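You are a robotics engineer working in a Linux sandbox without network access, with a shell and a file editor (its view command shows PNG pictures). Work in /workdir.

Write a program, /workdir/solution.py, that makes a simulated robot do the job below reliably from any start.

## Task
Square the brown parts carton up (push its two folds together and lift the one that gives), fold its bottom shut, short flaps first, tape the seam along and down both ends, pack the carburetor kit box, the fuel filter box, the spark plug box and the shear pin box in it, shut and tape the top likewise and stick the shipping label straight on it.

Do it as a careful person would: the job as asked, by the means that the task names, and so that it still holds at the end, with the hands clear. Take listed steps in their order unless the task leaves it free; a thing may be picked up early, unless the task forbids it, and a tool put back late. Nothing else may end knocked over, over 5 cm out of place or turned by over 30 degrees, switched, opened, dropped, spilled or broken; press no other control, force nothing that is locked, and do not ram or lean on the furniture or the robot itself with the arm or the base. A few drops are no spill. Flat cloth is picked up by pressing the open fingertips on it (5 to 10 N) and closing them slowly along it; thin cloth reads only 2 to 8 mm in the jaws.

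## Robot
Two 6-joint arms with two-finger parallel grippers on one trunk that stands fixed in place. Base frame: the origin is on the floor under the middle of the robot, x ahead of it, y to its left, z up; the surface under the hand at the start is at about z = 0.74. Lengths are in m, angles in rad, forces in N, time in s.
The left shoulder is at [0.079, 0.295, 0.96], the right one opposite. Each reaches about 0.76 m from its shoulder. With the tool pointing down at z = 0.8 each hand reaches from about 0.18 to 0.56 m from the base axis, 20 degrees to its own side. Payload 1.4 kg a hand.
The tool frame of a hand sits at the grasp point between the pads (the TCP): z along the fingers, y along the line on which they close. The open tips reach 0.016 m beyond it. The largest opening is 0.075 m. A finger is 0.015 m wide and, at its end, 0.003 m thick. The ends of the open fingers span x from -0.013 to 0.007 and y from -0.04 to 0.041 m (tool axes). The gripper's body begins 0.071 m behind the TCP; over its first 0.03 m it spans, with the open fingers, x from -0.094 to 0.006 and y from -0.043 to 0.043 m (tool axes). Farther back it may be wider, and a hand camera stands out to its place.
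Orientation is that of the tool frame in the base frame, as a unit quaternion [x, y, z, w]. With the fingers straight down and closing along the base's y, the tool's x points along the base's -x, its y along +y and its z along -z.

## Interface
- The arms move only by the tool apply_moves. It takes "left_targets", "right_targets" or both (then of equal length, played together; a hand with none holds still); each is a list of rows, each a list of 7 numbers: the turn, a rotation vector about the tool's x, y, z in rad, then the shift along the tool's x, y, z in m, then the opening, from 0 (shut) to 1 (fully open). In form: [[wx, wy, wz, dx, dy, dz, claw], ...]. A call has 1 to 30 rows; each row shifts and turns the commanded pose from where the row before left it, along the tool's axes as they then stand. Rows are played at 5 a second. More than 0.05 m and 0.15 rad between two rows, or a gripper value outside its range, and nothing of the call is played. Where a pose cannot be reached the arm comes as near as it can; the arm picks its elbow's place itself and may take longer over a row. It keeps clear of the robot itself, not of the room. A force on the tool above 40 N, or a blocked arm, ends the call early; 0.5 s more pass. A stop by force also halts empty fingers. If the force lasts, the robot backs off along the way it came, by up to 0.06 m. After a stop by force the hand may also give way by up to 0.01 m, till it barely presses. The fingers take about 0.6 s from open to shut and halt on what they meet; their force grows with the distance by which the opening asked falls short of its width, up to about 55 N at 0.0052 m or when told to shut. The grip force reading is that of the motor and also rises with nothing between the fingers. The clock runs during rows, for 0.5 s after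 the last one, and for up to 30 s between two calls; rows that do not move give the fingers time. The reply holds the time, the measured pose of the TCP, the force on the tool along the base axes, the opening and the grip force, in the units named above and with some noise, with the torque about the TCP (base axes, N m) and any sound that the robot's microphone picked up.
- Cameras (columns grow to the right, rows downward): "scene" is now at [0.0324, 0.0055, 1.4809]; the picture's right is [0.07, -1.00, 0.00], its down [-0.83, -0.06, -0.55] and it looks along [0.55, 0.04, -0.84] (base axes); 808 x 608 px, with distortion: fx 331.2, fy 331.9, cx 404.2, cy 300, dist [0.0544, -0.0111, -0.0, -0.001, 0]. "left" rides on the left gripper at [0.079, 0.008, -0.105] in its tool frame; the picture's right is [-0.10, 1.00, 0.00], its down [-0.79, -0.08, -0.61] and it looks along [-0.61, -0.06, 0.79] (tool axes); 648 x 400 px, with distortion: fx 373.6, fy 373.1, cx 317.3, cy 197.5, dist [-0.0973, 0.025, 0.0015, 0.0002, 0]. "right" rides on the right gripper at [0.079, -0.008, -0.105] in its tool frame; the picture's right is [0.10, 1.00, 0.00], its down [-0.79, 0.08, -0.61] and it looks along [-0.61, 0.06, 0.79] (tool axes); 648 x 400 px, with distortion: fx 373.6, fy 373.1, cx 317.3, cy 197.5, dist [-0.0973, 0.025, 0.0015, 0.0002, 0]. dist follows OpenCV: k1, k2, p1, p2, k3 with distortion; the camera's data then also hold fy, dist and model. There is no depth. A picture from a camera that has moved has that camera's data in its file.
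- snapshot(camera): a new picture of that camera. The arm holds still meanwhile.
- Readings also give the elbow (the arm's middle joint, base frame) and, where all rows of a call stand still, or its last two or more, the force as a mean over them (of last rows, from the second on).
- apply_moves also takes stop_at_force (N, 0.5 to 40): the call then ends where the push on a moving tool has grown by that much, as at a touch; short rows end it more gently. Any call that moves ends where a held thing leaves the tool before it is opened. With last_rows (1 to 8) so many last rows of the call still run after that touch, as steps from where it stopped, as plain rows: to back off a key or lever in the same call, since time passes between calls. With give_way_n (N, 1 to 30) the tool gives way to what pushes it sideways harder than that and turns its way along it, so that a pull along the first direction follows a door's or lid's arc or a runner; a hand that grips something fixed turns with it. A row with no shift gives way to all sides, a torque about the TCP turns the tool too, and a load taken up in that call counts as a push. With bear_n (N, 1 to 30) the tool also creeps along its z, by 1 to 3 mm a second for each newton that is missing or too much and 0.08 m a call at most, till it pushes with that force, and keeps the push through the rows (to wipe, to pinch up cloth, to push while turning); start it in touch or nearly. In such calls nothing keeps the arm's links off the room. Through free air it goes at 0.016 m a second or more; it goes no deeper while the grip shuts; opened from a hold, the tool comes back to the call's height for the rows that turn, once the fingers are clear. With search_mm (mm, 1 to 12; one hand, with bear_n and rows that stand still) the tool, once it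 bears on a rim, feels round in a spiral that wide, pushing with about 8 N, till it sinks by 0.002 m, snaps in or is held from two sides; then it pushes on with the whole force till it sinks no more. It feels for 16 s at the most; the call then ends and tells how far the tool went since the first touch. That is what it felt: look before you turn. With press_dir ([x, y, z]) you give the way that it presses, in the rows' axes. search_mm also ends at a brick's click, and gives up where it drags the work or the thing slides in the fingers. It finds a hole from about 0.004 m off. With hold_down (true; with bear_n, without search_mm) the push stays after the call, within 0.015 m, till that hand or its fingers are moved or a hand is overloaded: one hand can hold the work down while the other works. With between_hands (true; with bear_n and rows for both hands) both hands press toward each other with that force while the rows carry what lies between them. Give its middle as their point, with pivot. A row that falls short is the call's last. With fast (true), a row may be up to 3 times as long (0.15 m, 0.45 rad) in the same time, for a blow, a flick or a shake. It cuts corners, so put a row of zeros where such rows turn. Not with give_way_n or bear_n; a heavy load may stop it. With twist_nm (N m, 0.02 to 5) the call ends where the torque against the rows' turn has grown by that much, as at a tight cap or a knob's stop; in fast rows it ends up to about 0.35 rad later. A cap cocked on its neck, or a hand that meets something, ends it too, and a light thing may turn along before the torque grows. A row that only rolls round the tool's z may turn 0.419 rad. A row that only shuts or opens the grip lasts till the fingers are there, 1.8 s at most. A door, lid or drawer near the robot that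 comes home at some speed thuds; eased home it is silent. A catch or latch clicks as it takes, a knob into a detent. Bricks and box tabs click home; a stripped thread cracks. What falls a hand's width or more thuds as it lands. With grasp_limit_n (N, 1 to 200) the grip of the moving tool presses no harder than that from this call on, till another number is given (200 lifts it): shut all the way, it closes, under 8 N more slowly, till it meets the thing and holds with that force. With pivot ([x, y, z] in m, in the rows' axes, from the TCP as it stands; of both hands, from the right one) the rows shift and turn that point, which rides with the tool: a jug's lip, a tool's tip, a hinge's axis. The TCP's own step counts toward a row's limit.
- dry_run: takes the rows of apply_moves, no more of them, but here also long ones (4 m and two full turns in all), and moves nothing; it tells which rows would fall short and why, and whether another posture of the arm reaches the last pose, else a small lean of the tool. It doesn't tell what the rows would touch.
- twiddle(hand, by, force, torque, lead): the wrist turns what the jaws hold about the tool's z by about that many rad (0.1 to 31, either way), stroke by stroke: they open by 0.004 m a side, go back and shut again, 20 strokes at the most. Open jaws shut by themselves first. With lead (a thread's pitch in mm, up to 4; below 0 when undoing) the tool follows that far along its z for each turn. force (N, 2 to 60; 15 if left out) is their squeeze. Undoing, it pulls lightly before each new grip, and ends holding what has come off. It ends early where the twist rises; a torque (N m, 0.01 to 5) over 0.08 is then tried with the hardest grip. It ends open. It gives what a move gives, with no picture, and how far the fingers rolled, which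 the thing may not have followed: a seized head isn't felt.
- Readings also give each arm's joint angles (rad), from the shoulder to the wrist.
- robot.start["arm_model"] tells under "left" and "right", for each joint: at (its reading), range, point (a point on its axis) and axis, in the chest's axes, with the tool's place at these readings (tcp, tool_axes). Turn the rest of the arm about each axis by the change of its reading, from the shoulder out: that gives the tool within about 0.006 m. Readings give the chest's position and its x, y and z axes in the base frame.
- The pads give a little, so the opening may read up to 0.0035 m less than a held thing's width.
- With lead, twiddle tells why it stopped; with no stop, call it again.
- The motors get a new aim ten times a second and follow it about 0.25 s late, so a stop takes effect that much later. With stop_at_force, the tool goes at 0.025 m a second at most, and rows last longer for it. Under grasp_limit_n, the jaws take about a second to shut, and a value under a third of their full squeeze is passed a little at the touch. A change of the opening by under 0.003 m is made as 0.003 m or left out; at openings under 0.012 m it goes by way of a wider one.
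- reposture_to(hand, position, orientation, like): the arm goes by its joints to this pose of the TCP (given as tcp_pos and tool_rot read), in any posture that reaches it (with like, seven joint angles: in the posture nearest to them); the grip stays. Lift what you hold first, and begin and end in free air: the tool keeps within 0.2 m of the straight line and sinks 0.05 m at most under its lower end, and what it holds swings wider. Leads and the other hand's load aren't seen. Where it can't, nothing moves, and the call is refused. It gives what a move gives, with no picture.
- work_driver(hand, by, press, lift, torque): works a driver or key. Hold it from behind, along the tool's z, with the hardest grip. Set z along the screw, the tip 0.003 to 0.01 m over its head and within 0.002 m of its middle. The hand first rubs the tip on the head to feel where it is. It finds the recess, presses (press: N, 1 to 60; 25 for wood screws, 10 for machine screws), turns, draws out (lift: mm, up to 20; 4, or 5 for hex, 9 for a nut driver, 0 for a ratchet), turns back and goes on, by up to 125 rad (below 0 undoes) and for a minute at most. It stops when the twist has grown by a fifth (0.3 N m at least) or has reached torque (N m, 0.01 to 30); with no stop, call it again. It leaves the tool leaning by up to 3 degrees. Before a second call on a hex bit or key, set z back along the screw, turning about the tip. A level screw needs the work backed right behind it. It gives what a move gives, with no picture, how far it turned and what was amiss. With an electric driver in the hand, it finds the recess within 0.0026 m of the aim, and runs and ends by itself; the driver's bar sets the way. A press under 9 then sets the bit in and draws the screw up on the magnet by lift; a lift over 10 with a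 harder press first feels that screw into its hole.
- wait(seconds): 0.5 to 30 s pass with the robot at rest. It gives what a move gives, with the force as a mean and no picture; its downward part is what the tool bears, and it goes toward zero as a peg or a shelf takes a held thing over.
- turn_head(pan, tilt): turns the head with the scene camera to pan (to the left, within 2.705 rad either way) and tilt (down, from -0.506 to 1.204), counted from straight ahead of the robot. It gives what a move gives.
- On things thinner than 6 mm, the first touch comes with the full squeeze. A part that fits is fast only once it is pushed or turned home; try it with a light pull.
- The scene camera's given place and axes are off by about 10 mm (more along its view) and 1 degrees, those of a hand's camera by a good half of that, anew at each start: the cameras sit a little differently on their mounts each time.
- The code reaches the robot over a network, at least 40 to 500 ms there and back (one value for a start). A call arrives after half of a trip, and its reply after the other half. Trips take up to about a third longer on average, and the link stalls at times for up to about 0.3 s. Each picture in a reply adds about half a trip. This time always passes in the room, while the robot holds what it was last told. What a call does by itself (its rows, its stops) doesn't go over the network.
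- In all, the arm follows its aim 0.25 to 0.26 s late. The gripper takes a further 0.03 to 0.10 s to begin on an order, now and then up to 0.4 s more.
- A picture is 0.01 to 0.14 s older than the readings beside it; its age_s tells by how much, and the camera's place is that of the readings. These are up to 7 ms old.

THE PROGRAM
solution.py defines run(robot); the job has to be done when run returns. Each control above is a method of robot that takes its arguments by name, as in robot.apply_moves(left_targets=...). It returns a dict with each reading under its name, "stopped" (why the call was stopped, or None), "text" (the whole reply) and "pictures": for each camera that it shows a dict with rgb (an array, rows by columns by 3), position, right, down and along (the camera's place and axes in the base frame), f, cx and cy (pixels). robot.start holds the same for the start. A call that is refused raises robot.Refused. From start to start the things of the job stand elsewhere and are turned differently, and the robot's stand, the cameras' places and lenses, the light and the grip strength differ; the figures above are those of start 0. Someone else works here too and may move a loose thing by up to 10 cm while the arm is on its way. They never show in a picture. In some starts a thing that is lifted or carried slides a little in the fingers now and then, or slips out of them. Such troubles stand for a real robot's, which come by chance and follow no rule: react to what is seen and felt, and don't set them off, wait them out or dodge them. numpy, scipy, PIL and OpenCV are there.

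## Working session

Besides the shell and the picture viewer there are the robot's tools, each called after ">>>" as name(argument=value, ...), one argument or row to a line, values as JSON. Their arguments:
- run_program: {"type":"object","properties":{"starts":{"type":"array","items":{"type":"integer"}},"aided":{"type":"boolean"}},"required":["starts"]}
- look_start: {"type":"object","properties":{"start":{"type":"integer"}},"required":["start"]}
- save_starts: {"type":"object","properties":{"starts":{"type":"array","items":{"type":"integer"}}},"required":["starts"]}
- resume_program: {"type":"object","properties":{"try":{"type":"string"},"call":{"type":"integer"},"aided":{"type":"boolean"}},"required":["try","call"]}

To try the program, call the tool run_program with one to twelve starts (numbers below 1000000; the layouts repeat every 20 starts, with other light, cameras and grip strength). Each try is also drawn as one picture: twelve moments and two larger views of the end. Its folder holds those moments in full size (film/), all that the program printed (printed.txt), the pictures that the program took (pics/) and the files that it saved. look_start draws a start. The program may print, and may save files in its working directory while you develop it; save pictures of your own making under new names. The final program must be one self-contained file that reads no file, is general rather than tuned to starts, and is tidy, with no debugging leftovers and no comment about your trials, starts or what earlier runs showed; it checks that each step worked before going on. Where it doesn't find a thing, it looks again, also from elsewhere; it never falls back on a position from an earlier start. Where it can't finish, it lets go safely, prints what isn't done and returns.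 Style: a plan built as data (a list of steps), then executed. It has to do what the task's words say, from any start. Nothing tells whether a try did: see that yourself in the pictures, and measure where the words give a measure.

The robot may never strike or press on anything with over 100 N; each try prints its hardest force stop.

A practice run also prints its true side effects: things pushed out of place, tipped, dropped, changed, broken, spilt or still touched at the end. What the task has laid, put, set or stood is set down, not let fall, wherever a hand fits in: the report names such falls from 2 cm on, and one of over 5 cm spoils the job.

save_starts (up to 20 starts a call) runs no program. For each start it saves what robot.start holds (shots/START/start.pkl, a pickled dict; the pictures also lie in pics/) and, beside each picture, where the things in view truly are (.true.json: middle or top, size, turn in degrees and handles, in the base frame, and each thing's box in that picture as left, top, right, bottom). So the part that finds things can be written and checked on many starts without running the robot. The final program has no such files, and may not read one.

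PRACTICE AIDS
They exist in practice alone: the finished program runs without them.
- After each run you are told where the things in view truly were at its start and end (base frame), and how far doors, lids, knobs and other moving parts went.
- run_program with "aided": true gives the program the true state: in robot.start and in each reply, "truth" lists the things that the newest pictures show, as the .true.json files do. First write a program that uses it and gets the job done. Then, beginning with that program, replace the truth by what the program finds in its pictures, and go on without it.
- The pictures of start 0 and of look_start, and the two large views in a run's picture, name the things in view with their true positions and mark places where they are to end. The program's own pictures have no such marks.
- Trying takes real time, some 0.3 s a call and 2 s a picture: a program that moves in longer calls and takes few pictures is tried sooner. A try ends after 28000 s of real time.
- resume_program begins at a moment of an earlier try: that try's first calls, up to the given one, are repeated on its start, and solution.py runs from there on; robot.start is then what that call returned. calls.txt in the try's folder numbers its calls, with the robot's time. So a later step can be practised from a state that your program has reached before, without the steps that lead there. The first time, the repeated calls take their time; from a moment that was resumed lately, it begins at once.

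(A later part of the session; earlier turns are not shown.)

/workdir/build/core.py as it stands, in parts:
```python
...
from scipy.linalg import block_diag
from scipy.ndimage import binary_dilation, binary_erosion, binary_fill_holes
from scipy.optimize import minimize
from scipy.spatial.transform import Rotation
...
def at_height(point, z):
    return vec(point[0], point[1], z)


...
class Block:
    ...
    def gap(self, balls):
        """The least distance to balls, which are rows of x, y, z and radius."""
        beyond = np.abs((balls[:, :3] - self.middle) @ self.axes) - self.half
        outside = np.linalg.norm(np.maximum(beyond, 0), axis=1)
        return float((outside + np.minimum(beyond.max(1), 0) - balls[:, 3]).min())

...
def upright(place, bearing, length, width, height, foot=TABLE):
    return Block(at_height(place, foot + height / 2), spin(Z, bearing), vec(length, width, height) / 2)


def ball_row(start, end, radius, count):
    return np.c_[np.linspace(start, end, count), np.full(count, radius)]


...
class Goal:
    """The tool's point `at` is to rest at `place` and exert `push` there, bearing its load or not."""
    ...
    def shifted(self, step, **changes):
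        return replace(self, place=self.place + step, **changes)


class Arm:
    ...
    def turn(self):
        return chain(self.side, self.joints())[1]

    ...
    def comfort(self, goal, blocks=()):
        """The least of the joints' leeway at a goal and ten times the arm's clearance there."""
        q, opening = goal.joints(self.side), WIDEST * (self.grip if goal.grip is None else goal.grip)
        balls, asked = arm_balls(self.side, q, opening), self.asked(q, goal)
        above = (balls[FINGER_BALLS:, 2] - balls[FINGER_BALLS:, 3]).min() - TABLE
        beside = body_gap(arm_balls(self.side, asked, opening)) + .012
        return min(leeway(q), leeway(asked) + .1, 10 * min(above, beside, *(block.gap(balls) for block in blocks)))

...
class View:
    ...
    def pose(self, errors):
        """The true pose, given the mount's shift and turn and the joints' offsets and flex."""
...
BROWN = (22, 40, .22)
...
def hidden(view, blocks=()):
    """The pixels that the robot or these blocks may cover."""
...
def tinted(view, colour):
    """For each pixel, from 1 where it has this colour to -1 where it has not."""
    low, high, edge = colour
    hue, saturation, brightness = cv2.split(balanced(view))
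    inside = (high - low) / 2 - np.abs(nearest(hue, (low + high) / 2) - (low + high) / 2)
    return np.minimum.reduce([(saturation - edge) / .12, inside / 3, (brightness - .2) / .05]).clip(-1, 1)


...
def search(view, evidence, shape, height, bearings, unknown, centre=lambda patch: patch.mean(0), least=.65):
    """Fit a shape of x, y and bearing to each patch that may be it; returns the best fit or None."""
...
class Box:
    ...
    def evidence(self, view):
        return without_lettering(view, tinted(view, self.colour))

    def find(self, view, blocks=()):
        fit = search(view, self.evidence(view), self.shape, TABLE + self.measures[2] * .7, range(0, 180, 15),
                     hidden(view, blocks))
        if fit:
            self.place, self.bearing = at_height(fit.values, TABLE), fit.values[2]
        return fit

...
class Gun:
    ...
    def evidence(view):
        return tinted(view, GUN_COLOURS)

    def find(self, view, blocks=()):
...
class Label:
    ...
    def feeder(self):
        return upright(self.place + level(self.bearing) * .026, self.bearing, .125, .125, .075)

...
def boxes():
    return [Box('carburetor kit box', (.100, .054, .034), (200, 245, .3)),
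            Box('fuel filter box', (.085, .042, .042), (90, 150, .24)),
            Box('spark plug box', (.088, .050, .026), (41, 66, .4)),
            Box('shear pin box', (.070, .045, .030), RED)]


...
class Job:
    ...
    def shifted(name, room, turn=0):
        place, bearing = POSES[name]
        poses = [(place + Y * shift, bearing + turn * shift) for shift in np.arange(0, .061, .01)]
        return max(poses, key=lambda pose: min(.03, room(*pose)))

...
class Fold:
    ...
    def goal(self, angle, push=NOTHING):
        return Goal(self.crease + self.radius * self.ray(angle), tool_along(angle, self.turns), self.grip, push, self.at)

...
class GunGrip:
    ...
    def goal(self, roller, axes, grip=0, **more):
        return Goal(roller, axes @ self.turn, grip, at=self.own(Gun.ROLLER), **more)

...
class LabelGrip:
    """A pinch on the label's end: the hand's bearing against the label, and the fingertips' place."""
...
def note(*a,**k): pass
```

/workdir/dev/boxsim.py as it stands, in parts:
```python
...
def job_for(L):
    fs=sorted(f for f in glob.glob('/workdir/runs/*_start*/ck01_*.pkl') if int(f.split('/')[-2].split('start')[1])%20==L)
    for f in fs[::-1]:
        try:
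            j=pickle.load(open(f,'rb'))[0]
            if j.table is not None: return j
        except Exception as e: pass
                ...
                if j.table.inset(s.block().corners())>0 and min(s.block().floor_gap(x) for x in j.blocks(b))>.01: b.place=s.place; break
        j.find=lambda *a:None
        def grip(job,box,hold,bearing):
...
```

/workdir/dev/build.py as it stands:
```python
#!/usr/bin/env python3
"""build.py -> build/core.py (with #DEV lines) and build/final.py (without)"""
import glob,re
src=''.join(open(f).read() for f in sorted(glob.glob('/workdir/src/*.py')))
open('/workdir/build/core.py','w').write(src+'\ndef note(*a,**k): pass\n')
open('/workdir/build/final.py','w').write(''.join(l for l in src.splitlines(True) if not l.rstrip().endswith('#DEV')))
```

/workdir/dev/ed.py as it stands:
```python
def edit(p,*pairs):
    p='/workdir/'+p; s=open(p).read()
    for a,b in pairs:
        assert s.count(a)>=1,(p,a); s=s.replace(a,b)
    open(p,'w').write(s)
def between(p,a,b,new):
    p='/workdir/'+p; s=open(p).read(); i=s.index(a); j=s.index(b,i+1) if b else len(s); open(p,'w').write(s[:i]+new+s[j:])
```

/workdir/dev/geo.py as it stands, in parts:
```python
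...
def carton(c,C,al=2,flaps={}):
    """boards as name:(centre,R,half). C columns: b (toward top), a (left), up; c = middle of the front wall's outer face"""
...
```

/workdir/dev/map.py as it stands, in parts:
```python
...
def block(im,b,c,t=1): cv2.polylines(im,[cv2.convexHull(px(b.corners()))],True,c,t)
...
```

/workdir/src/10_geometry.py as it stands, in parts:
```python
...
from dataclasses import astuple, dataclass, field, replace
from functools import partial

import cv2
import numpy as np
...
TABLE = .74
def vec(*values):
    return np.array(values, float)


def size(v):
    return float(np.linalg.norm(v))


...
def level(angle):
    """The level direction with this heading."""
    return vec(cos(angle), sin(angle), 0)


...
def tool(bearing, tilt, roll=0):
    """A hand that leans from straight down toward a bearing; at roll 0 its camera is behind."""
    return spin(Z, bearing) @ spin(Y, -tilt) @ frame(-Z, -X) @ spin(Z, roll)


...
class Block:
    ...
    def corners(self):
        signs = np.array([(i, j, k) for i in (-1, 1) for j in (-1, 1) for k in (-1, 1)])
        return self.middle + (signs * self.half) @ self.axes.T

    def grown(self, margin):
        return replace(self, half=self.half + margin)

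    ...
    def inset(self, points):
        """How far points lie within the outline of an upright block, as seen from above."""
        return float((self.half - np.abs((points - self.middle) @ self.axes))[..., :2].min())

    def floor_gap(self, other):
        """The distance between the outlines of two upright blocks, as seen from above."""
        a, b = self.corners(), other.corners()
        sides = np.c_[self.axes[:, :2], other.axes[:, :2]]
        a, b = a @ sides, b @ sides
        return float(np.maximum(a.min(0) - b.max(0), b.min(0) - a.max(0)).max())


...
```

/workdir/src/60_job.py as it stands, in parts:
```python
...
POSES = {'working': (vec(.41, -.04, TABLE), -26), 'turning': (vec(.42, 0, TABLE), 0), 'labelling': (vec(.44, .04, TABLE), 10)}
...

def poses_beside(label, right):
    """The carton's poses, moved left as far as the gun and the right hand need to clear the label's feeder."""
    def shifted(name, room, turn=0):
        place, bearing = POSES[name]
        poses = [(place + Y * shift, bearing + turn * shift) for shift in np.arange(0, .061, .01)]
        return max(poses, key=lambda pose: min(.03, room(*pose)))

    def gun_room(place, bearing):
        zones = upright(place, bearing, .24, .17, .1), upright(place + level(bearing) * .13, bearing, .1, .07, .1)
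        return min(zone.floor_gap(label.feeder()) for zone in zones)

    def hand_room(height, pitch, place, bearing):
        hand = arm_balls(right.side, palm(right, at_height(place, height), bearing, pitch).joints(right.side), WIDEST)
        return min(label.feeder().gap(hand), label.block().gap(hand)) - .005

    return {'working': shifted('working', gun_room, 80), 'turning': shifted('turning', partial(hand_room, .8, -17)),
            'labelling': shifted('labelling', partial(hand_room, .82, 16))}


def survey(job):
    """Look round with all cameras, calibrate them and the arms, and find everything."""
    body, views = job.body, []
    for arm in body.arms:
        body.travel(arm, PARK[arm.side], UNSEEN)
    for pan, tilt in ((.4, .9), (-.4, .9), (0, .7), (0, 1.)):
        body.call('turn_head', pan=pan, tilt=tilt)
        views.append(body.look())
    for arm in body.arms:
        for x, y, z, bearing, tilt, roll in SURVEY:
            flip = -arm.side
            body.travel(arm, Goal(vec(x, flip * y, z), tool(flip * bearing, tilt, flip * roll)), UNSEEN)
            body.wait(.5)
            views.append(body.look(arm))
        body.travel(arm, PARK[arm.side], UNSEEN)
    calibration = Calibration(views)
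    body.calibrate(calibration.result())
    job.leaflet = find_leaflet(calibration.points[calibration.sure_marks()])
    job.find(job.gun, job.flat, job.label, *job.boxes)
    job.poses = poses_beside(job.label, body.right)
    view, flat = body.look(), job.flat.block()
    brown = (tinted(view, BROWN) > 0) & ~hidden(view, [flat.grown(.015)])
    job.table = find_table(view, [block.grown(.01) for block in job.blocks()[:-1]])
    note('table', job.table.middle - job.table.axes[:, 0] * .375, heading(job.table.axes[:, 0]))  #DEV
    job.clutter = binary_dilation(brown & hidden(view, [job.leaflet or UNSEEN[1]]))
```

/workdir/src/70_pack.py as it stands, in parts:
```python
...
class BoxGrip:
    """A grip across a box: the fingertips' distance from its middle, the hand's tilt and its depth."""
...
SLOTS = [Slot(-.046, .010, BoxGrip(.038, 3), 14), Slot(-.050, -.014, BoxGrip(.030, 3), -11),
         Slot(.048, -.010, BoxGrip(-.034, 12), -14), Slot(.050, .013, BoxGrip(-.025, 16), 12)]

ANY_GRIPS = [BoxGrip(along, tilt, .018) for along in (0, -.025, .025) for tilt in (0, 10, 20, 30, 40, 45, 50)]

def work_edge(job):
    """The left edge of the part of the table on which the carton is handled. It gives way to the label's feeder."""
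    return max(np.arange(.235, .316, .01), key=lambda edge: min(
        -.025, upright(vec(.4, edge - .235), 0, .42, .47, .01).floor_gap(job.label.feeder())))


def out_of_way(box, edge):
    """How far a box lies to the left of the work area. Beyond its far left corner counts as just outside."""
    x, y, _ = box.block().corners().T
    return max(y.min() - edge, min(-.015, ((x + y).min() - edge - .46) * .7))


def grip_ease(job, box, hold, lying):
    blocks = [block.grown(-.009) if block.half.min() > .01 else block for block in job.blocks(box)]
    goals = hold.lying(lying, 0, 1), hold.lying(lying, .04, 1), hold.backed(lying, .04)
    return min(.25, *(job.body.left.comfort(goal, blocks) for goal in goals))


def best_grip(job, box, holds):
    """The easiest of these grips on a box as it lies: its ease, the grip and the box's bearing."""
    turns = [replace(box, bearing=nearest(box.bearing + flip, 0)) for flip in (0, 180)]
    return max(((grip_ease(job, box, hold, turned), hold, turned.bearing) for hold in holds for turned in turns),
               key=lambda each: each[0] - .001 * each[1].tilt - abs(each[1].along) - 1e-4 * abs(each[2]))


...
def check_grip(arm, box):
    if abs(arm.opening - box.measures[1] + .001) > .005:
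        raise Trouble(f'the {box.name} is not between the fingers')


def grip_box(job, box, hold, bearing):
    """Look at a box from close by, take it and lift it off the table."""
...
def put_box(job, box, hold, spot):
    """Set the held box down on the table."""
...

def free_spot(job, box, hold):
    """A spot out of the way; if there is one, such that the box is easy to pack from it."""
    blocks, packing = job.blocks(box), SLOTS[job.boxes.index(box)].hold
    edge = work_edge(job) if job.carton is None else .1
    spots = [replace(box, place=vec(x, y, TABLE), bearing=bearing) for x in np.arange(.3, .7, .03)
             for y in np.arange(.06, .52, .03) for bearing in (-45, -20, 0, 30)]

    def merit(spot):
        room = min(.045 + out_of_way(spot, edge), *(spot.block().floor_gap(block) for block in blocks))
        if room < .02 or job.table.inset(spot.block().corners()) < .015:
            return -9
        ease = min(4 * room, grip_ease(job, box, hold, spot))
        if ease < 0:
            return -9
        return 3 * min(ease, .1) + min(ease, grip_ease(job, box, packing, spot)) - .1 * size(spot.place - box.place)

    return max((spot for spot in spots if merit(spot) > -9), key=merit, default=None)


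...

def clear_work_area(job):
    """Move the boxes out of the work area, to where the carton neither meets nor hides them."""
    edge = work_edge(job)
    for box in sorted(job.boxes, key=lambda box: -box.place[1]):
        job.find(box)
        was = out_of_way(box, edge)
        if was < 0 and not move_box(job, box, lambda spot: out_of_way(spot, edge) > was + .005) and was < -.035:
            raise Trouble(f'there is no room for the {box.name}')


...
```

View /workdir/pics/a.png

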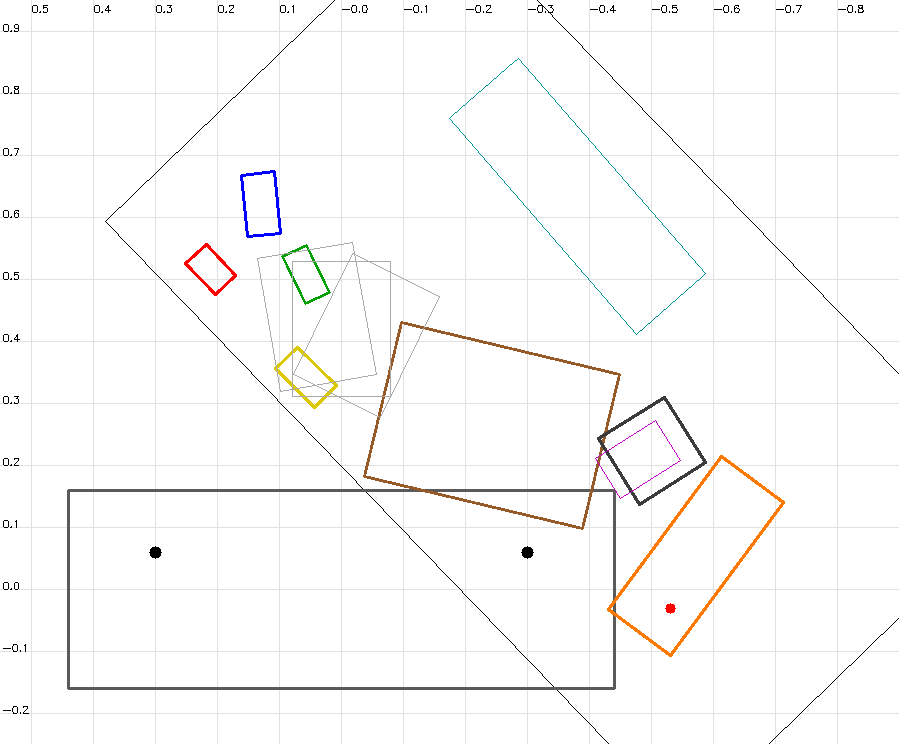

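```bash
cd /workdir; sed -n '/^def tool(/,/^def blend/p' src/10_geometry.py; cat shots/6/pics/*scene.true.json 2>/dev/null | head -c 300; dev/py <<'EOF'
import harness as H, boxsim, numpy as np
C=H.C; j=boxsim.job_for(6); R=j.body.right; lab=j.label; print(lab)
blocks=[b.grown(-.008) for b in [lab.feeder(),j.gun.block()]]
for roll in (-90,90):
  print('roll',roll,' tilt 20..90')
  for skew in range(-140,41,15):
    row=[]
    for tilt in range(20,91,10):
        best=-9
        for aside in ((.022,) if skew<-30 else (0,.02)):
            def g(back,up):
                p=lab.place+C.level(lab.bearing)*(.011-.057)+C.level(lab.bearing+90)*aside-C.level(lab.bearing+skew)*back+C.Z*up
                return C.Goal(p,C.tool(lab.bearing+skew,tilt,roll),.034/.075)
            best=max(best,min(R.comfort(g(0,0),blocks),R.comfort(g(.035,0),blocks),R.comfort(g(0,.1),blocks)))
        row.append(f'{best*100:4.0f}')
    print(f'{skew:5d}',*row)
EOF
```

```text
def tool(bearing, tilt, roll=0):
    """A hand that leans from straight down toward a bearing; at roll 0 its camera is behind."""
    return spin(Z, bearing) @ spin(Y, -tilt) @ frame(-Z, -X) @ spin(Z, roll)


def tool_along(value, table):
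    """The hand for a value between those of a table {value: (bearing, tilt, roll)}."""
    return tool(*[np.interp(value, list(table), column) for column in zip(*table.values())])


@dataclass
class Block:
    """A cuboid."""
    middle: np.ndarray
    axes: np.ndarray
    half: np.ndarray

    def corners(self):
        signs = np.array([(i, j, k) for i in (-1, 1) for j in (-1, 1) for k in (-1, 1)])
        return self.middle + (signs * self.half) @ self.axes.T

    def grown(self, margin):
        return replace(self, half=self.half + margin)

    def gap(self, balls):
        """The least distance to balls, which are rows of x, y, z and radius."""
        beyond = np.abs((balls[:, :3] - self.middle) @ self.axes) - self.half
        outside = np.linalg.norm(np.maximum(beyond, 0), axis=1)
        return float((outside + np.minimum(beyond.max(1), 0) - balls[:, 3]).min())

    def inset(self, points):
        """How far points lie within the outline of an upright block, as seen from above."""
        return float((self.half - np.abs((points - self.middle) @ self.axes))[..., :2].min())

    def floor_gap(self, other):
        """The distance between the outlines of two upright blocks, as seen from above."""
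        a, b = self.corners(), other.corners()
        sides = np.c_[self.axes[:, :2], other.axes[:, :2]]
        a, b = a @ sides, b @ sides
        return float(np.maximum(a.min(0) - b.max(0), b.min(0) - a.max(0)).max())


def upright(place, bearing, length, width, height, foot=TABLE):
    return Block(at_height(place, foot + height / 2), spin(Z, bearing), vec(length, width, height) / 2)


def ball_row(start, end, radius, count):
    return np.c_[np.linspace(start, end, count), np.full(count, radius)]


def ball_gap(a, b):
    return float((np.linalg.norm(a[:, None, :3] - b[None, :, :3], axis=2) - a[:, None, 3] - b[:, 3]).min())


{"time_s": 0.0, "things": [{"name": "carburetor kit box", "centre": [0.629, 0.15, 0.757], "size": [0.1, 0.054, 0.034], "yaw": 6.0, "tilt": 0, "foot_top_z": [0.74, 0.774], "box": [274, 189, 306, 229]}, {"name": "brown parts carton inside", "top": [0.249, -0.147, 0.818], "size": [0.198, 0.138], "yaw":Label(place=array([ 0.21 , -0.479,  0.815]), bearing=np.float64(-57.92902966381028), height=0.815, laid=False)
roll -90  tilt 20..90
 -140    1   -3  -10  -22  -35  -46  -58  -73
 -125    2   -0   -5  -18  -30  -43  -54  -67
 -110    6    4   -0  -11  -24  -36  -48  -60
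  -95   10    6    2   -2  -14  -27  -40  -53
  -80   15   11    7    5   -2  -15  -30  -44
  -65   17   17   15   13   12   -1  -17  -35
  -50   16   19   21   21   12   -8  -11  -24
  -35    5   -3   -5   -4   -6  -11  -33  -12
  -20    9  -14  -30  -40  -44  -43  -41  -43
   -5   14    4  -14  -25  -41  -52  -58  -58
   10   -1   -5  -12  -38  -59 -210 -244 -247
   25   -9  -17  -48  -79 -156 -192 -206  -81
   40  -13  -21  -44  -72  -90  -61  -45  -49
roll 90  tilt 20..90
 -140    1   -3  -10  -21  -32  -42  -52  -63
 -125    2   -0   -6  -16  -27  -36  -46  -54
 -110   -5    4   -1  -11  -20  -29  -38  -46
  -95  -28  -14   -2   -3  -12  -20  -28  -37
  -80  -54  -36  -20   -4   -3  -10  -18  -26
  -65  -85  -63  -42  -22   -3    1   -6  -14
  -50  -96  -96  -71  -45  -20  -10  -14  -21
  -35  -86 -102 -104  -81  -47  -29  -23  -36
  -20  -13  -38  -81  -73  -88  -50  -46  -36
   -5  -10  -23  -50  -76 -138 -184 -207  -61
   10  -10  -15  -28  -54  -91 -202 -224 -236
   25  -15  -19  -24  -25  -37  -48  -54  -55
   40  -13  -16  -23  -37  -51  -61  -61  -61
```

```bash
cd /workdir; grep -h "^    label " runs/09[4-9]*/log.txt runs/10*/log.txt | awk '{print $2,$3}' | sort | uniq -c | tr '\n' ';'; echo; dev/py <<'EOF'
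import harness as H, boxsim, numpy as np
C=H.C; j=boxsim.job_for(6); R=j.body.right; lab=j.label
lab.place=np.array([.215,-.476,.815])
blocks=[b.grown(-.004) for b in [lab.feeder(),j.gun.block()]]
print('pitch 20..70')
for aside in (0,.012,.024):
  print('aside',aside)
  for skew in range(-80,1,10):
    row=[]
    for pitch in range(20,71,10):
        def g(back,up):
            q=C.LabelGrip(skew,aside=aside).goal(lab.place+C.level(lab.bearing)*(.012-.057)+C.Z*(up+.002),lab.bearing,pitch,.03)
            return q.shifted(-C.at_height(q.turn[:,2],0)*back)
        row.append(f'{min(R.comfort(g(0,0),blocks),R.comfort(g(.035,0),blocks),R.comfort(g(0,.1),blocks))*100:4.0f}')
    print(f'{skew:5d}',*row)
EOF
```

```text
      1 -10 32;      2 -10 60;      4 0 32;     42 0 50;
pitch 20..70
aside 0
  -80  -32  -28  -25  -22  -19  -20
  -70  -20  -14  -10   -6   -5  -10
  -60   -6    2    7    6    2   -2
  -50   -2   16   14   12   10    7
  -40   -2    4   15   15   13   10
  -30  -25  -18   -9    7   13   11
  -20  -55  -47  -30   -7   14   11
  -10  -58  -47  -28   -4   14   12
    0  -42  -35  -18   -8    4   12
aside 0.012
  -80  -35  -31  -28  -25  -23  -21
  -70  -23  -18  -13  -10   -8   -9
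  -60  -10   -2    3    6    2   -1
  -50    1   15   14   12   10    7
  -40   -0   14   17   15   13   10
  -30  -16   -8    1   15   13   11
  -20  -43  -37  -24   -3   14   11
  -10  -64  -49  -29   -5   14   12
    0  -44  -30  -11    0   11   12
aside 0.024
  -80  -39  -35  -31  -28  -26  -25
  -70  -27  -21  -17  -13  -12  -11
  -60  -13   -6   -1    2    3    2
  -50    2   11   16   14   12    9
  -40   -0   19   17   15   13   10
  -30   -6    1   11   15   13   11
  -20  -31  -27  -15    3   14   11
  -10  -59  -47  -28   -4   14   12
    0  -45  -34  -16    5   14   12
```

```bash
cd /workdir; cat > /tmp/e1.py <<'EOF'
from ed import *
between('src/70_pack.py','def free_spot(job, box, hold):','def clear_work_area(','''def plan_move(job, box):
    """The grip, the box's bearing and a free spot, if there is one: out of the way, and easy to pack from."""
    blocks, packing = job.blocks(box), SLOTS[job.boxes.index(box)].hold
    edge, spots = work_edge(job) if job.carton is None else .1, []
    for x, y, bearing in product(np.arange(.3, .7, .03), np.arange(.06, .52, .03), (-45, -20, 0, 30)):
        spot = replace(box, place=vec(x, y, TABLE), bearing=bearing)
        room = min(.045 + out_of_way(spot, edge), *(spot.block().floor_gap(block) for block in blocks))
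        if room > .02 and job.table.inset(spot.block().corners()) > .015:
            spots.append((spot, 4 * room, grip_ease(job, box, packing, spot)))
    plans = []
    for pick, hold, bearing in sorted((best_grip(job, box, holds) for holds in ANY_GRIPS), key=grip_merit, reverse=True):
        for spot, room, packable in spots:
            ease = min(room, grip_ease(job, box, hold, spot))
            merit = 3 * min(pick, ease, .1) + min(ease, max(packable, packable / 5)) - .1 * size(spot.place - box.place)
            if min(pick, ease) > -.02:
                plans.append((merit, hold, bearing, spot))
        if any(merit > .42 for merit, *_ in plans):
            break
    return max(plans, key=lambda plan: plan[0], default=[None] * 4)[1:]


def move_box(job, box, worthwhile=lambda spot: True):
    """Move a box to a better spot; tells whether there is one."""
    hold, bearing, spot = plan_move(job, box)
    note('move', box.name, spot and (hold.along, hold.tilt, spot.place, spot.bearing))  #DEV
    if spot is None or not worthwhile(spot):
        return False
    grip_box(job, box, hold, bearing)
    check_grip(job.body.left, box)
    put_box(job, box, hold, spot)
    job.find(box)
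    return True


''')
edit('src/70_pack.py',("ANY_GRIPS = [BoxGrip(along, tilt, .018) for along in (0, -.025, .025) for tilt in (0, 10, 20, 30, 40, 45, 50)]",
"ANY_GRIPS = [[BoxGrip(along, tilt, .018) for along in (0, -.025, .025)] for tilt in (0, 10, 20, 30, 40, 45, 50)]"),
('''def best_grip(job, box, holds):''','''def grip_merit(choice):
    ease, hold, bearing = choice
    return ease - .001 * hold.tilt - abs(hold.along) - 1e-4 * abs(bearing)


def best_grip(job, box, holds):'''),
("               key=lambda each: each[0] - .001 * each[1].tilt - abs(each[1].along) - 1e-4 * abs(each[2]))","               key=grip_merit)"))
edit('src/10_geometry.py',("from functools import partial\n","from functools import partial\nfrom itertools import product\n"))
EOF
dev/py /tmp/e1.py; python3 dev/build.py; sed -i 's/fs\[::-1\]/sorted(fs,key=lambda f:(f.split("\/")[-2],-int(f.split("_")[-1][:-4])))[::-1]/' dev/boxsim.py; python3 dev/boxsim.py "[6]" 6 & python3 dev/boxsim.py "[7]" 6 > /tmp/b.txt; wait; cat /tmp/b.txt
```

```text
6 0 sh:t10e25>57,27 sp:t50e4>69,21 fu:t10e25>51,21 | ca:t30e25>45,15 P18 P25 sp:t40e25>60,15 P25 P25 5s
6 1 sh:t10e25>57,27 sp:t50e4>69,21 fu:t30e25>51,21 | ca:t30e25>45,15 P18 P25 sp:t40e25>60,15 P25 P25 5s
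6 2 sh:t10e25>57,27 sp:t50e4>69,21 fu:t10e25>51,21 | ca:t30e25>45,15 P18 P25 sp:t40e25>60,15 P25 P25 6s
6 3 sh:t10e25>57,27 fu:t0e25>51,21 sp:t50e4>69,21 | ca:t30e25>45,15 P18 P25 sp:t40e25>60,15 P25 P25 6s
6 4 sh:t20e25>60,30 sp:t0e25>51,21 fu:t30e25>63,21 | ca:t45e22>45,15 P18 fu:t30e25>45,15 P20 P25 P25 7s
6 5 sh:t10e25>57,27 fu:t10e25>51,21 sp:t50e9>69,21 | ca:t30e25>45,15 P18 P25 sp:t40e25>60,15 P25 P25 6s
7 0 ca:t10e25>36,30 sp:t0e25>39,42 fu:t50e16>51,39 | P25 P21 P25 P25 10s
7 1 ca:t10e25>36,30 sp:t0e25>39,42 FAIL there is no room for the fuel filter box 10s
7 2 ca:t10e25>36,30 sp:t0e25>36,45 fu:t50e16>51,27 | P25 P25 P25 P25 6s
7 3 ca:t10e25>36,30 sp:t0e25>36,45 fu:t50e16>51,27 | P25 P25 P25 P25 6s
7 4 ca:t10e25>42,30 sp:t0e25>45,42 fu:t50e16>51,21 | P23 P20 P25 P25 8s
7 5 ca:t10e25>36,30 sp:t0e23>42,42 fu:t50e16>54,39 | P25 fu:t10e25>36,30 P25 P25 P25 13s
```

```bash
cd /workdir; cat > /tmp/e1.py <<'EOF'
from ed import *
edit('src/60_job.py',('''def poses_beside(label, right):
    """The carton's poses, moved left as far as the gun and the right hand need to clear the label's feeder."""
    def shifted(name, room, turn=0):
        place, bearing = POSES[name]
        poses = [(place + Y * shift, bearing + turn * shift) for shift in np.arange(0, .061, .01)]
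        return max(poses, key=lambda pose: min(.03, room(*pose)))
''','''def fitted_poses(table, label, right):
    """The carton's poses, moved sideways till it is well on the table and the gun and hand clear the label's feeder."""
    def shifted(name, room, turn=0):
        place, bearing = POSES[name]
        poses = [(place + Y * shift, bearing + turn * shift) for shift in np.arange(-.04, .061, .01)]
        return max(poses, key=lambda pose: min(.03, room(*pose)) - .05 * size(pose[0] - place)
                   + min(.03, table.inset(upright(*pose, .25, .16, 0).corners())))
'''),
("    job.poses = poses_beside(job.label, body.right)\n",""),
("    job.clutter = binary_dilation(","    job.poses = fitted_poses(job.table, job.label, body.right)\n    job.clutter = binary_dilation("))
edit('src/70_pack.py',("    return max(np.arange(.235, .316, .01), key=lambda edge: min(","    return max(np.arange(.235 + min(0, job.poses['turning'][0][1]), .316, .01), key=lambda edge: min("))
EOF
dev/py /tmp/e1.py; python3 dev/build.py; sed -i 's/            if j.table is not None: return j/            if j.table is not None: j.old=j.poses; j.poses=C.fitted_poses(j.table,j.label,j.body.right); return j/' dev/boxsim.py; dev/py <<'EOF'
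import harness as H, boxsim
for L in range(20):
    j=boxsim.job_for(L); print(L,[round((j.poses[n][0][1]-H.C.POSES[n][0][1])*100) for n in j.poses],[round((j.old[n][0][1]-H.C.POSES[n][0][1])*100) for n in j.poses],end=' | ')
EOF
echo; python3 dev/boxsim.py "[6]" 8
```

```text
0 [0, 0, 0] [0, 0, 0] | 1 [0, 0, 0] [0, 0, 0] | 2 [0, 0, 0] [0, 0, 0] | 3 [6, 6, 5] [6, 6, 5] | 4 [0, 0, 0] [0, 0, 0] | 5 [0, 0, 0] [0, 0, 0] | 6 [0, -3, -4] [0, 0, 0] | 7 [0, 0, 0] [0, 0, 0] | 8 [0, 0, 0] [0, 0, 0] | 9 [0, 0, 0] [0, 0, 0] | 10 [0, 0, 0] [0, 0, 0] | 11 [0, 0, 0] [0, 0, 0] | 12 [0, 0, 0] [0, 0, 0] | 13 [1, 5, 1] [1, 5, 1] | 14 [0, 3, 0] [0, 3, 0] | 15 [0, 0, 0] [0, 0, 0] | 16 [0, 0, 0] [0, 0, 0] | 17 [4, 6, 4] [4, 6, 4] | 18 [0, 0, 0] [0, 0, 0] | 19 [0, 0, 0] [0, 0, 0] | 
6 0 sh:t0e25>54,24 sp:t40e25>60,30 fu:t10e25>48,18 | ca:t45e25>54,6 ca:t45e19>54,6 ca:t45e19>54,6 P-68 P25 P21 P25 12s
6 1 sh:t0e25>54,24 sp:t40e25>60,30 fu:t30e25>48,18 | ca:t45e25>54,6 ca:t45e19>54,6 ca:t45e19>54,6 P-68 P25 P21 P25 11s
6 2 sp:t30e25>63,21 fu:t10e25>48,18 | ca:t30e21>54,6 ca:t45e19>54,6 ca:t45e19>54,6 P-68 P25 sp:t30e25>48,15 P25 P25 10s
6 3 sh:t0e25>54,24 fu:t0e25>48,18 sp:t40e25>60,30 | ca:t45e25>54,6 ca:t45e19>54,6 ca:t45e19>54,6 P-68 P25 P21 P25 12s
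6 4 sp:t20e25>51,21 fu:t45e25>69,21 | ca:t30e25>45,15 P18 fu:t45e25>45,15 P20 P25 P25 6s
6 5 sh:t0e25>54,24 fu:t10e25>48,18 sp:t40e23>60,30 | ca:t45e25>54,6 ca:t45e19>54,6 ca:t45e19>54,6 P-68 P25 P21 P25 12s
6 6 sh:t0e25>54,24 fu:t0e25>48,18 sp:t40e25>60,30 | ca:t45e25>54,6 ca:t45e19>54,6 ca:t45e19>54,6 P-68 P25 P21 P25 13s
6 7 sh:t0e25>54,24 sp:t40e25>60,30 fu:t10e25>48,18 | ca:t30e25>54,6 ca:t45e19>54,6 ca:t45e19>54,6 P-68 P25 P21 P25 13s
```

```bash
cd /workdir; cat > /tmp/e1.py <<'EOF'
from ed import *
between('src/70_pack.py','def plan_move(job, box):','    plans = []','''def free_spots(job, box):
    """Spots for a box, with the room round them: out of the work area or, once the carton stands, in view beside it."""
    blocks, edge = job.blocks(box), work_edge(job)
    for x, y, bearing in product(np.arange(.3, .7, .025), np.arange(.08, .52, .025), (-45, -20, 0, 30)):
        spot = replace(box, place=vec(x, y, TABLE), bearing=bearing)
        if job.carton:
            room = .02 + job.carton.block().gap(ball_row(spot.place, job.view.place, .015, 40))
        else:
            room = .045 + out_of_way(spot, edge)
        room = min(room, *(spot.block().floor_gap(block) for block in blocks))
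        if room > .02 and job.table.inset(spot.block().corners()) > .015:
            yield spot, room


def plan_move(job, box):
    """The grip, the box's bearing and a free spot, if there is one; at best, it is easy to pack from there."""
    packing = SLOTS[job.boxes.index(box)].hold
    spots = [(spot, 4 * room, grip_ease(job, box, packing, spot)) for spot, room in free_spots(job, box)]
''')
edit('src/70_pack.py',("np.arange(.235 + min(0, job.poses['turning'][0][1]), .316, .01)","np.arange(.235, .316, .01)"))
EOF
dev/py /tmp/e1.py; python3 dev/build.py; sed -i 's/        j.find=lambda \*a:None/        j.find=lambda *a:None; j.view=C.Goal(C.vec(.03,0,1.48),None)/' dev/boxsim.py;  python3 dev/boxsim.py "[6]" 8 & (sed 's/np.arange(.235, .316, .01)/np.arange(.235 + min(0, job.poses["turning"][0][1]), .316, .01)/' build/core.py > /tmp/core.py; sed "s#import harness as H#sys.path.insert(0,'/tmp'); import core; import harness as H#" dev/boxsim.py > /tmp/boxsim2.py; python3 /tmp/boxsim2.py "[6]" 8 > /tmp/b.txt); wait; echo; cat /tmp/b.txt; rm /tmp/core.py
```

```text
6 0 sh:t10e25>58,28 sp:t0e25>50,21 fu:t30e25>63,21 | ca:t20e13>53,11 ca:t20e25>53,11 ca:t20e25>53,11 P-39 fu:t30e24>48,13 P13 P25 P25 13s
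6 1 sh:t10e25>58,28 sp:t0e25>50,21 fu:t30e25>63,21 | ca:t20e13>53,11 ca:t20e25>53,11 ca:t20e25>53,11 P-39 fu:t30e24>48,13 P13 P25 P25 13s
6 2 sh:t10e25>58,28 sp:t0e25>50,21 fu:t30e25>63,21 | ca:t20e13>53,11 ca:t20e25>53,11 ca:t20e25>53,11 P-39 fu:t30e24>48,13 P13 P25 P25 13s
6 3 sh:t10e25>58,28 fu:t0e25>50,21 sp:t45e17>68,23 | ca:t20e25>48,13 P11 P25 sp:t40e25>60,16 P25 P25 9s
6 4 sh:t20e25>58,28 sp:t0e25>50,21 fu:t30e25>63,21 | ca:t20e13>53,11 ca:t20e25>53,11 ca:t20e25>53,11 P-39 fu:t30e24>48,13 P13 P25 P25 13s
6 5 sh:t10e25>58,28 fu:t10e25>50,21 sp:t45e19>68,23 | ca:t20e25>48,13 P11 P25 sp:t40e25>60,16 P25 P25 9s
6 6 sh:t10e25>58,28 fu:t0e25>50,21 sp:t45e17>68,23 | ca:t20e25>48,13 P11 P25 sp:t40e25>60,16 P25 P25 8s
6 7 sh:t10e25>58,28 sp:t0e25>53,21 fu:t30e25>65,23 | ca:t45e24>48,13 P25 fu:t40e25>48,13 P25 P25 P25 9s

6 0 sh:t0e25>53,23 sp:t20e25>60,28 FAIL there is no room for the fuel filter box 4s
6 1 sh:t0e25>53,23 sp:t20e25>60,28 FAIL there is no room for the fuel filter box 4s
6 2 sp:t0e25>50,18 fu:t30e25>63,23 | ca:t20e25>58,8 ca:t20e25>58,8 ca:t20e25>58,8 P-62 fu:t30e25>60,18 fu:t20e25>60,18 fu:t20e25>60,18 P-45 sp:t0e25>48,16 P25 P25 20s
6 3 sh:t0e25>53,23 fu:t20e25>60,31 FAIL there is no room for the spark plug box 5s
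6 4 sp:t0e25>50,21 fu:t40e25>68,21 | ca:t30e25>53,11 ca:t20e25>53,11 ca:t20e25>53,11 P-39 fu:t40e25>48,13 P13 P25 P25 11s
6 5 sh:t0e25>53,23 fu:t20e25>60,31 FAIL there is no room for the spark plug box 5s
6 6 sh:t0e25>53,23 fu:t20e25>60,31 FAIL there is no room for the spark plug box 5s
6 7 sh:t0e25>53,23 sp:t10e25>55,16 fu:t20e25>60,31 | ca:t40e25>58,8 ca:t20e12>58,8 ca:t20e12>58,8 P-62 fu:t20e25>60,31 fu:t20e25>60,31 fu:t20e25>60,31 P-20 sp:t20e21>58,13 P25 P25 15s
```

```bash
cd /workdir; cat > /tmp/e1.py <<'EOF'
from ed import *
between('src/70_pack.py','def free_spots(job, box):','def move_box(','''def free_spots(job, box):
    """Spots for a box, with the room round them: out of the work area or, once the carton stands, in view beside it."""
    blocks, edge = job.blocks(box), work_edge(job)
    for x, y, bearing in product(np.arange(.3, .7, .025), np.arange(.075, .52, .025), (-45, -20, 0, 30)):
        spot = replace(box, place=vec(x, y, TABLE), bearing=bearing)
        if job.carton:
            room = .025 + job.carton.block().gap(ball_row(spot.place, job.view.place, 0, 40))
        else:
            room = min(.045 + out_of_way(spot, edge), .03 + spot.block().floor_gap(BESIDE_CARTON))
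        room = min(room, *(spot.block().floor_gap(block) for block in blocks))
        if room > .02 and job.table.inset(spot.block().corners()) > .015:
            yield spot, room


def plan_move(job, box):
    """The grip, the box's bearing and a free spot, if there is one; at best, it is easy to pack from there."""
    packing, plans = SLOTS[job.boxes.index(box)].hold, []
    spots = [(spot, 4 * room, grip_ease(job, box, packing, spot)) for spot, room in free_spots(job, box)]
    for pick, hold, bearing in sorted((best_grip(job, box, holds) for holds in ANY_GRIPS), key=grip_merit, reverse=True):
        for spot, room, packable in spots:
            ease = min(room, grip_ease(job, box, hold, spot))
            second_best = packable / 5 if job.carton else FAR * (spot.place[:2].sum() - 1)
            merit = 3 * min(pick, ease, .1) + max(min(ease, packable), second_best) - .1 * size(spot.place - box.place)
            if min(pick, ease) > -.02:
                plans.append((merit, hold, bearing, spot))
        if any(merit > .42 for merit, *_ in plans):
            break
    return max(plans, key=lambda plan: plan[0], default=[None] * 4)[1:]


''')
edit('src/70_pack.py',("ANY_GRIPS = [[","FAR=.5\nBESIDE_CARTON = upright(vec(.46, .145), -40, .1, .11, .04)     # kept free, to bring far boxes within easy reach\nANY_GRIPS = [["))
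edit('src/50_things.py',("""        fit = search(view, self.evidence(view), self.shape, TABLE + self.measures[2] * .7, range(0, 180, 15),
                     hidden(view, blocks))
""","""        carton = not view.side and binary_opening(tinted(view, BROWN) > 0, iterations=5)
        fit = search(view, self.evidence(view), self.shape, TABLE + self.measures[2] * .7, range(0, 180, 15),
                     hidden(view, blocks) | carton)
"""))
edit('src/10_geometry.py',("binary_fill_holes\n","binary_fill_holes, binary_opening\n"))
EOF
dev/py /tmp/e1.py; head -25 src/10_geometry.py; python3 dev/build.py;  python3 dev/boxsim.py "[6]" 12 & (sed 's/^FAR=.5/FAR=.15/' build/core.py > /tmp/core.py; sed "s#import harness as H#sys.path.insert(0,'/tmp'); import core; import harness as H#" dev/boxsim.py > /tmp/boxsim2.py; python3 /tmp/boxsim2.py "[6]" 12 > /tmp/b.txt); wait; echo; cat /tmp/b.txt; rm /tmp/core.py
```

```text
"""Square a flat carton, shut and tape its bottom, pack four boxes, shut and tape its top, label it.

The job is the list PLAN at the end of this file. Lengths are in m, forces in N and angles in
degrees, except for joint angles, which are in rad. All places are in the robot's base frame.
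"""
import math
import re
from collections import Counter
from dataclasses import astuple, dataclass, field, replace
from functools import partial
from itertools import product

import cv2
import numpy as np
from scipy.linalg import block_diag
from scipy.ndimage import binary_dilation, binary_erosion, binary_fill_holes, binary_opening
from scipy.optimize import minimize
from scipy.spatial.transform import Rotation


class Trouble(Exception):
    """A step did not go as it should."""


# ---------------------------------------------------------------------------------------------
6 0 sh:t10e25>58,28 sp:t0e25>53,20 fu:t40e25>68,23 | ca:t30e25>45,15 P18 fu:t40e25>45,15 P20 sp:t0e25>48,18 P25 P25 9s
6 1 sh:t10e25>58,28 sp:t0e25>53,20 fu:t40e25>68,23 | ca:t30e25>45,15 P18 fu:t40e25>45,15 P20 sp:t0e25>48,18 P25 P25 9s
6 2 sh:t10e25>58,28 sp:t0e25>53,20 fu:t40e25>68,23 | ca:t30e25>45,15 P18 fu:t40e25>45,15 P20 sp:t0e25>48,18 P25 P25 9s
6 3 sh:t10e25>58,28 fu:t40e25>68,23 sp:t0e25>53,20 | ca:t30e25>45,15 P18 fu:t40e25>45,15 P20 sp:t0e25>48,18 P25 P25 9s
6 4 sh:t20e25>58,28 sp:t0e25>53,20 fu:t40e25>68,23 | ca:t30e25>45,15 P18 fu:t40e25>45,15 P20 sp:t0e25>48,18 P25 P25 9s
6 5 sh:t10e25>58,28 fu:t40e25>68,23 sp:t0e25>53,20 | ca:t30e25>45,15 P18 fu:t40e25>45,15 P20 sp:t0e25>48,18 P25 P25 9s
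6 6 sh:t10e25>58,28 fu:t40e25>68,23 sp:t0e25>53,20 | ca:t30e25>45,15 P18 fu:t40e25>45,15 P20 sp:t0e25>48,18 P25 P25 9s
6 7 sh:t10e25>58,28 sp:t10e25>55,20 FAIL there is no room for the fuel filter box 5s
6 8 sh:t10e25>58,28 sp:t0e25>53,20 fu:t40e25>68,23 | ca:t30e25>45,15 P18 fu:t40e25>45,15 P20 sp:t0e25>48,18 P25 P25 9s
6 9 sh:t20e25>58,28 sp:t0e25>53,20 fu:t40e25>68,23 | ca:t30e25>45,15 P18 fu:t40e25>45,15 P20 sp:t0e25>48,18 P25 P25 9s
6 10 sh:t10e25>58,28 sp:t0e25>53,20 fu:t40e25>68,23 | ca:t30e25>45,15 P18 fu:t40e25>45,15 P20 sp:t0e25>48,18 P25 P25 9s
6 11 sh:t10e25>58,28 sp:t30e25>55,20 FAIL there is no room for the fuel filter box 5s

6 0 sh:t10e25>58,28 sp:t0e25>53,20 fu:t40e25>68,23 | ca:t30e25>45,15 P18 fu:t40e25>45,15 P20 sp:t0e25>48,18 P25 P25 9s
6 1 sh:t10e25>58,28 sp:t0e25>53,20 fu:t40e25>68,23 | ca:t30e25>45,15 P18 fu:t40e25>45,15 P20 sp:t0e25>48,18 P25 P25 9s
6 2 sh:t10e25>58,28 sp:t0e25>53,20 fu:t40e25>68,23 | ca:t30e25>45,15 P18 fu:t40e25>45,15 P20 sp:t0e25>48,18 P25 P25 9s
6 3 sh:t10e25>58,28 fu:t10e25>55,20 sp:t45e17>68,23 | ca:t40e25>48,12 P24 fu:t10e25>50,18 P25 sp:t40e25>60,15 P25 P25 10s
6 4 sh:t20e25>58,28 sp:t0e25>53,20 fu:t40e25>68,23 | ca:t30e25>45,15 P18 fu:t40e25>45,15 P20 sp:t0e25>48,18 P25 P25 9s
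6 5 sh:t10e25>58,28 fu:t10e25>55,20 sp:t45e19>68,23 | ca:t40e25>48,12 P24 fu:t10e25>50,18 P25 sp:t40e25>60,15 P25 P25 9s
6 6 sh:t10e25>58,28 fu:t10e25>55,20 sp:t45e17>68,23 | ca:t40e25>48,12 P24 fu:t10e25>50,18 P25 sp:t40e25>60,15 P25 P25 9s
6 7 sh:t10e25>58,28 sp:t10e25>55,20 FAIL there is no room for the fuel filter box 5s
6 8 sh:t10e25>58,28 sp:t0e25>53,20 fu:t40e25>68,23 | ca:t30e25>45,15 P18 fu:t40e25>45,15 P20 sp:t0e25>48,18 P25 P25 9s
6 9 sh:t20e25>58,28 sp:t0e25>53,20 fu:t40e25>68,23 | ca:t30e25>45,15 P18 fu:t40e25>45,15 P20 sp:t0e25>48,18 P25 P25 9s
6 10 sh:t10e25>58,28 sp:t0e25>53,20 fu:t40e25>68,23 | ca:t30e25>45,15 P18 fu:t40e25>45,15 P20 sp:t0e25>48,18 P25 P25 9s
6 11 sh:t10e25>58,28 sp:t30e25>55,20 FAIL there is no room for the fuel filter box 5s
```

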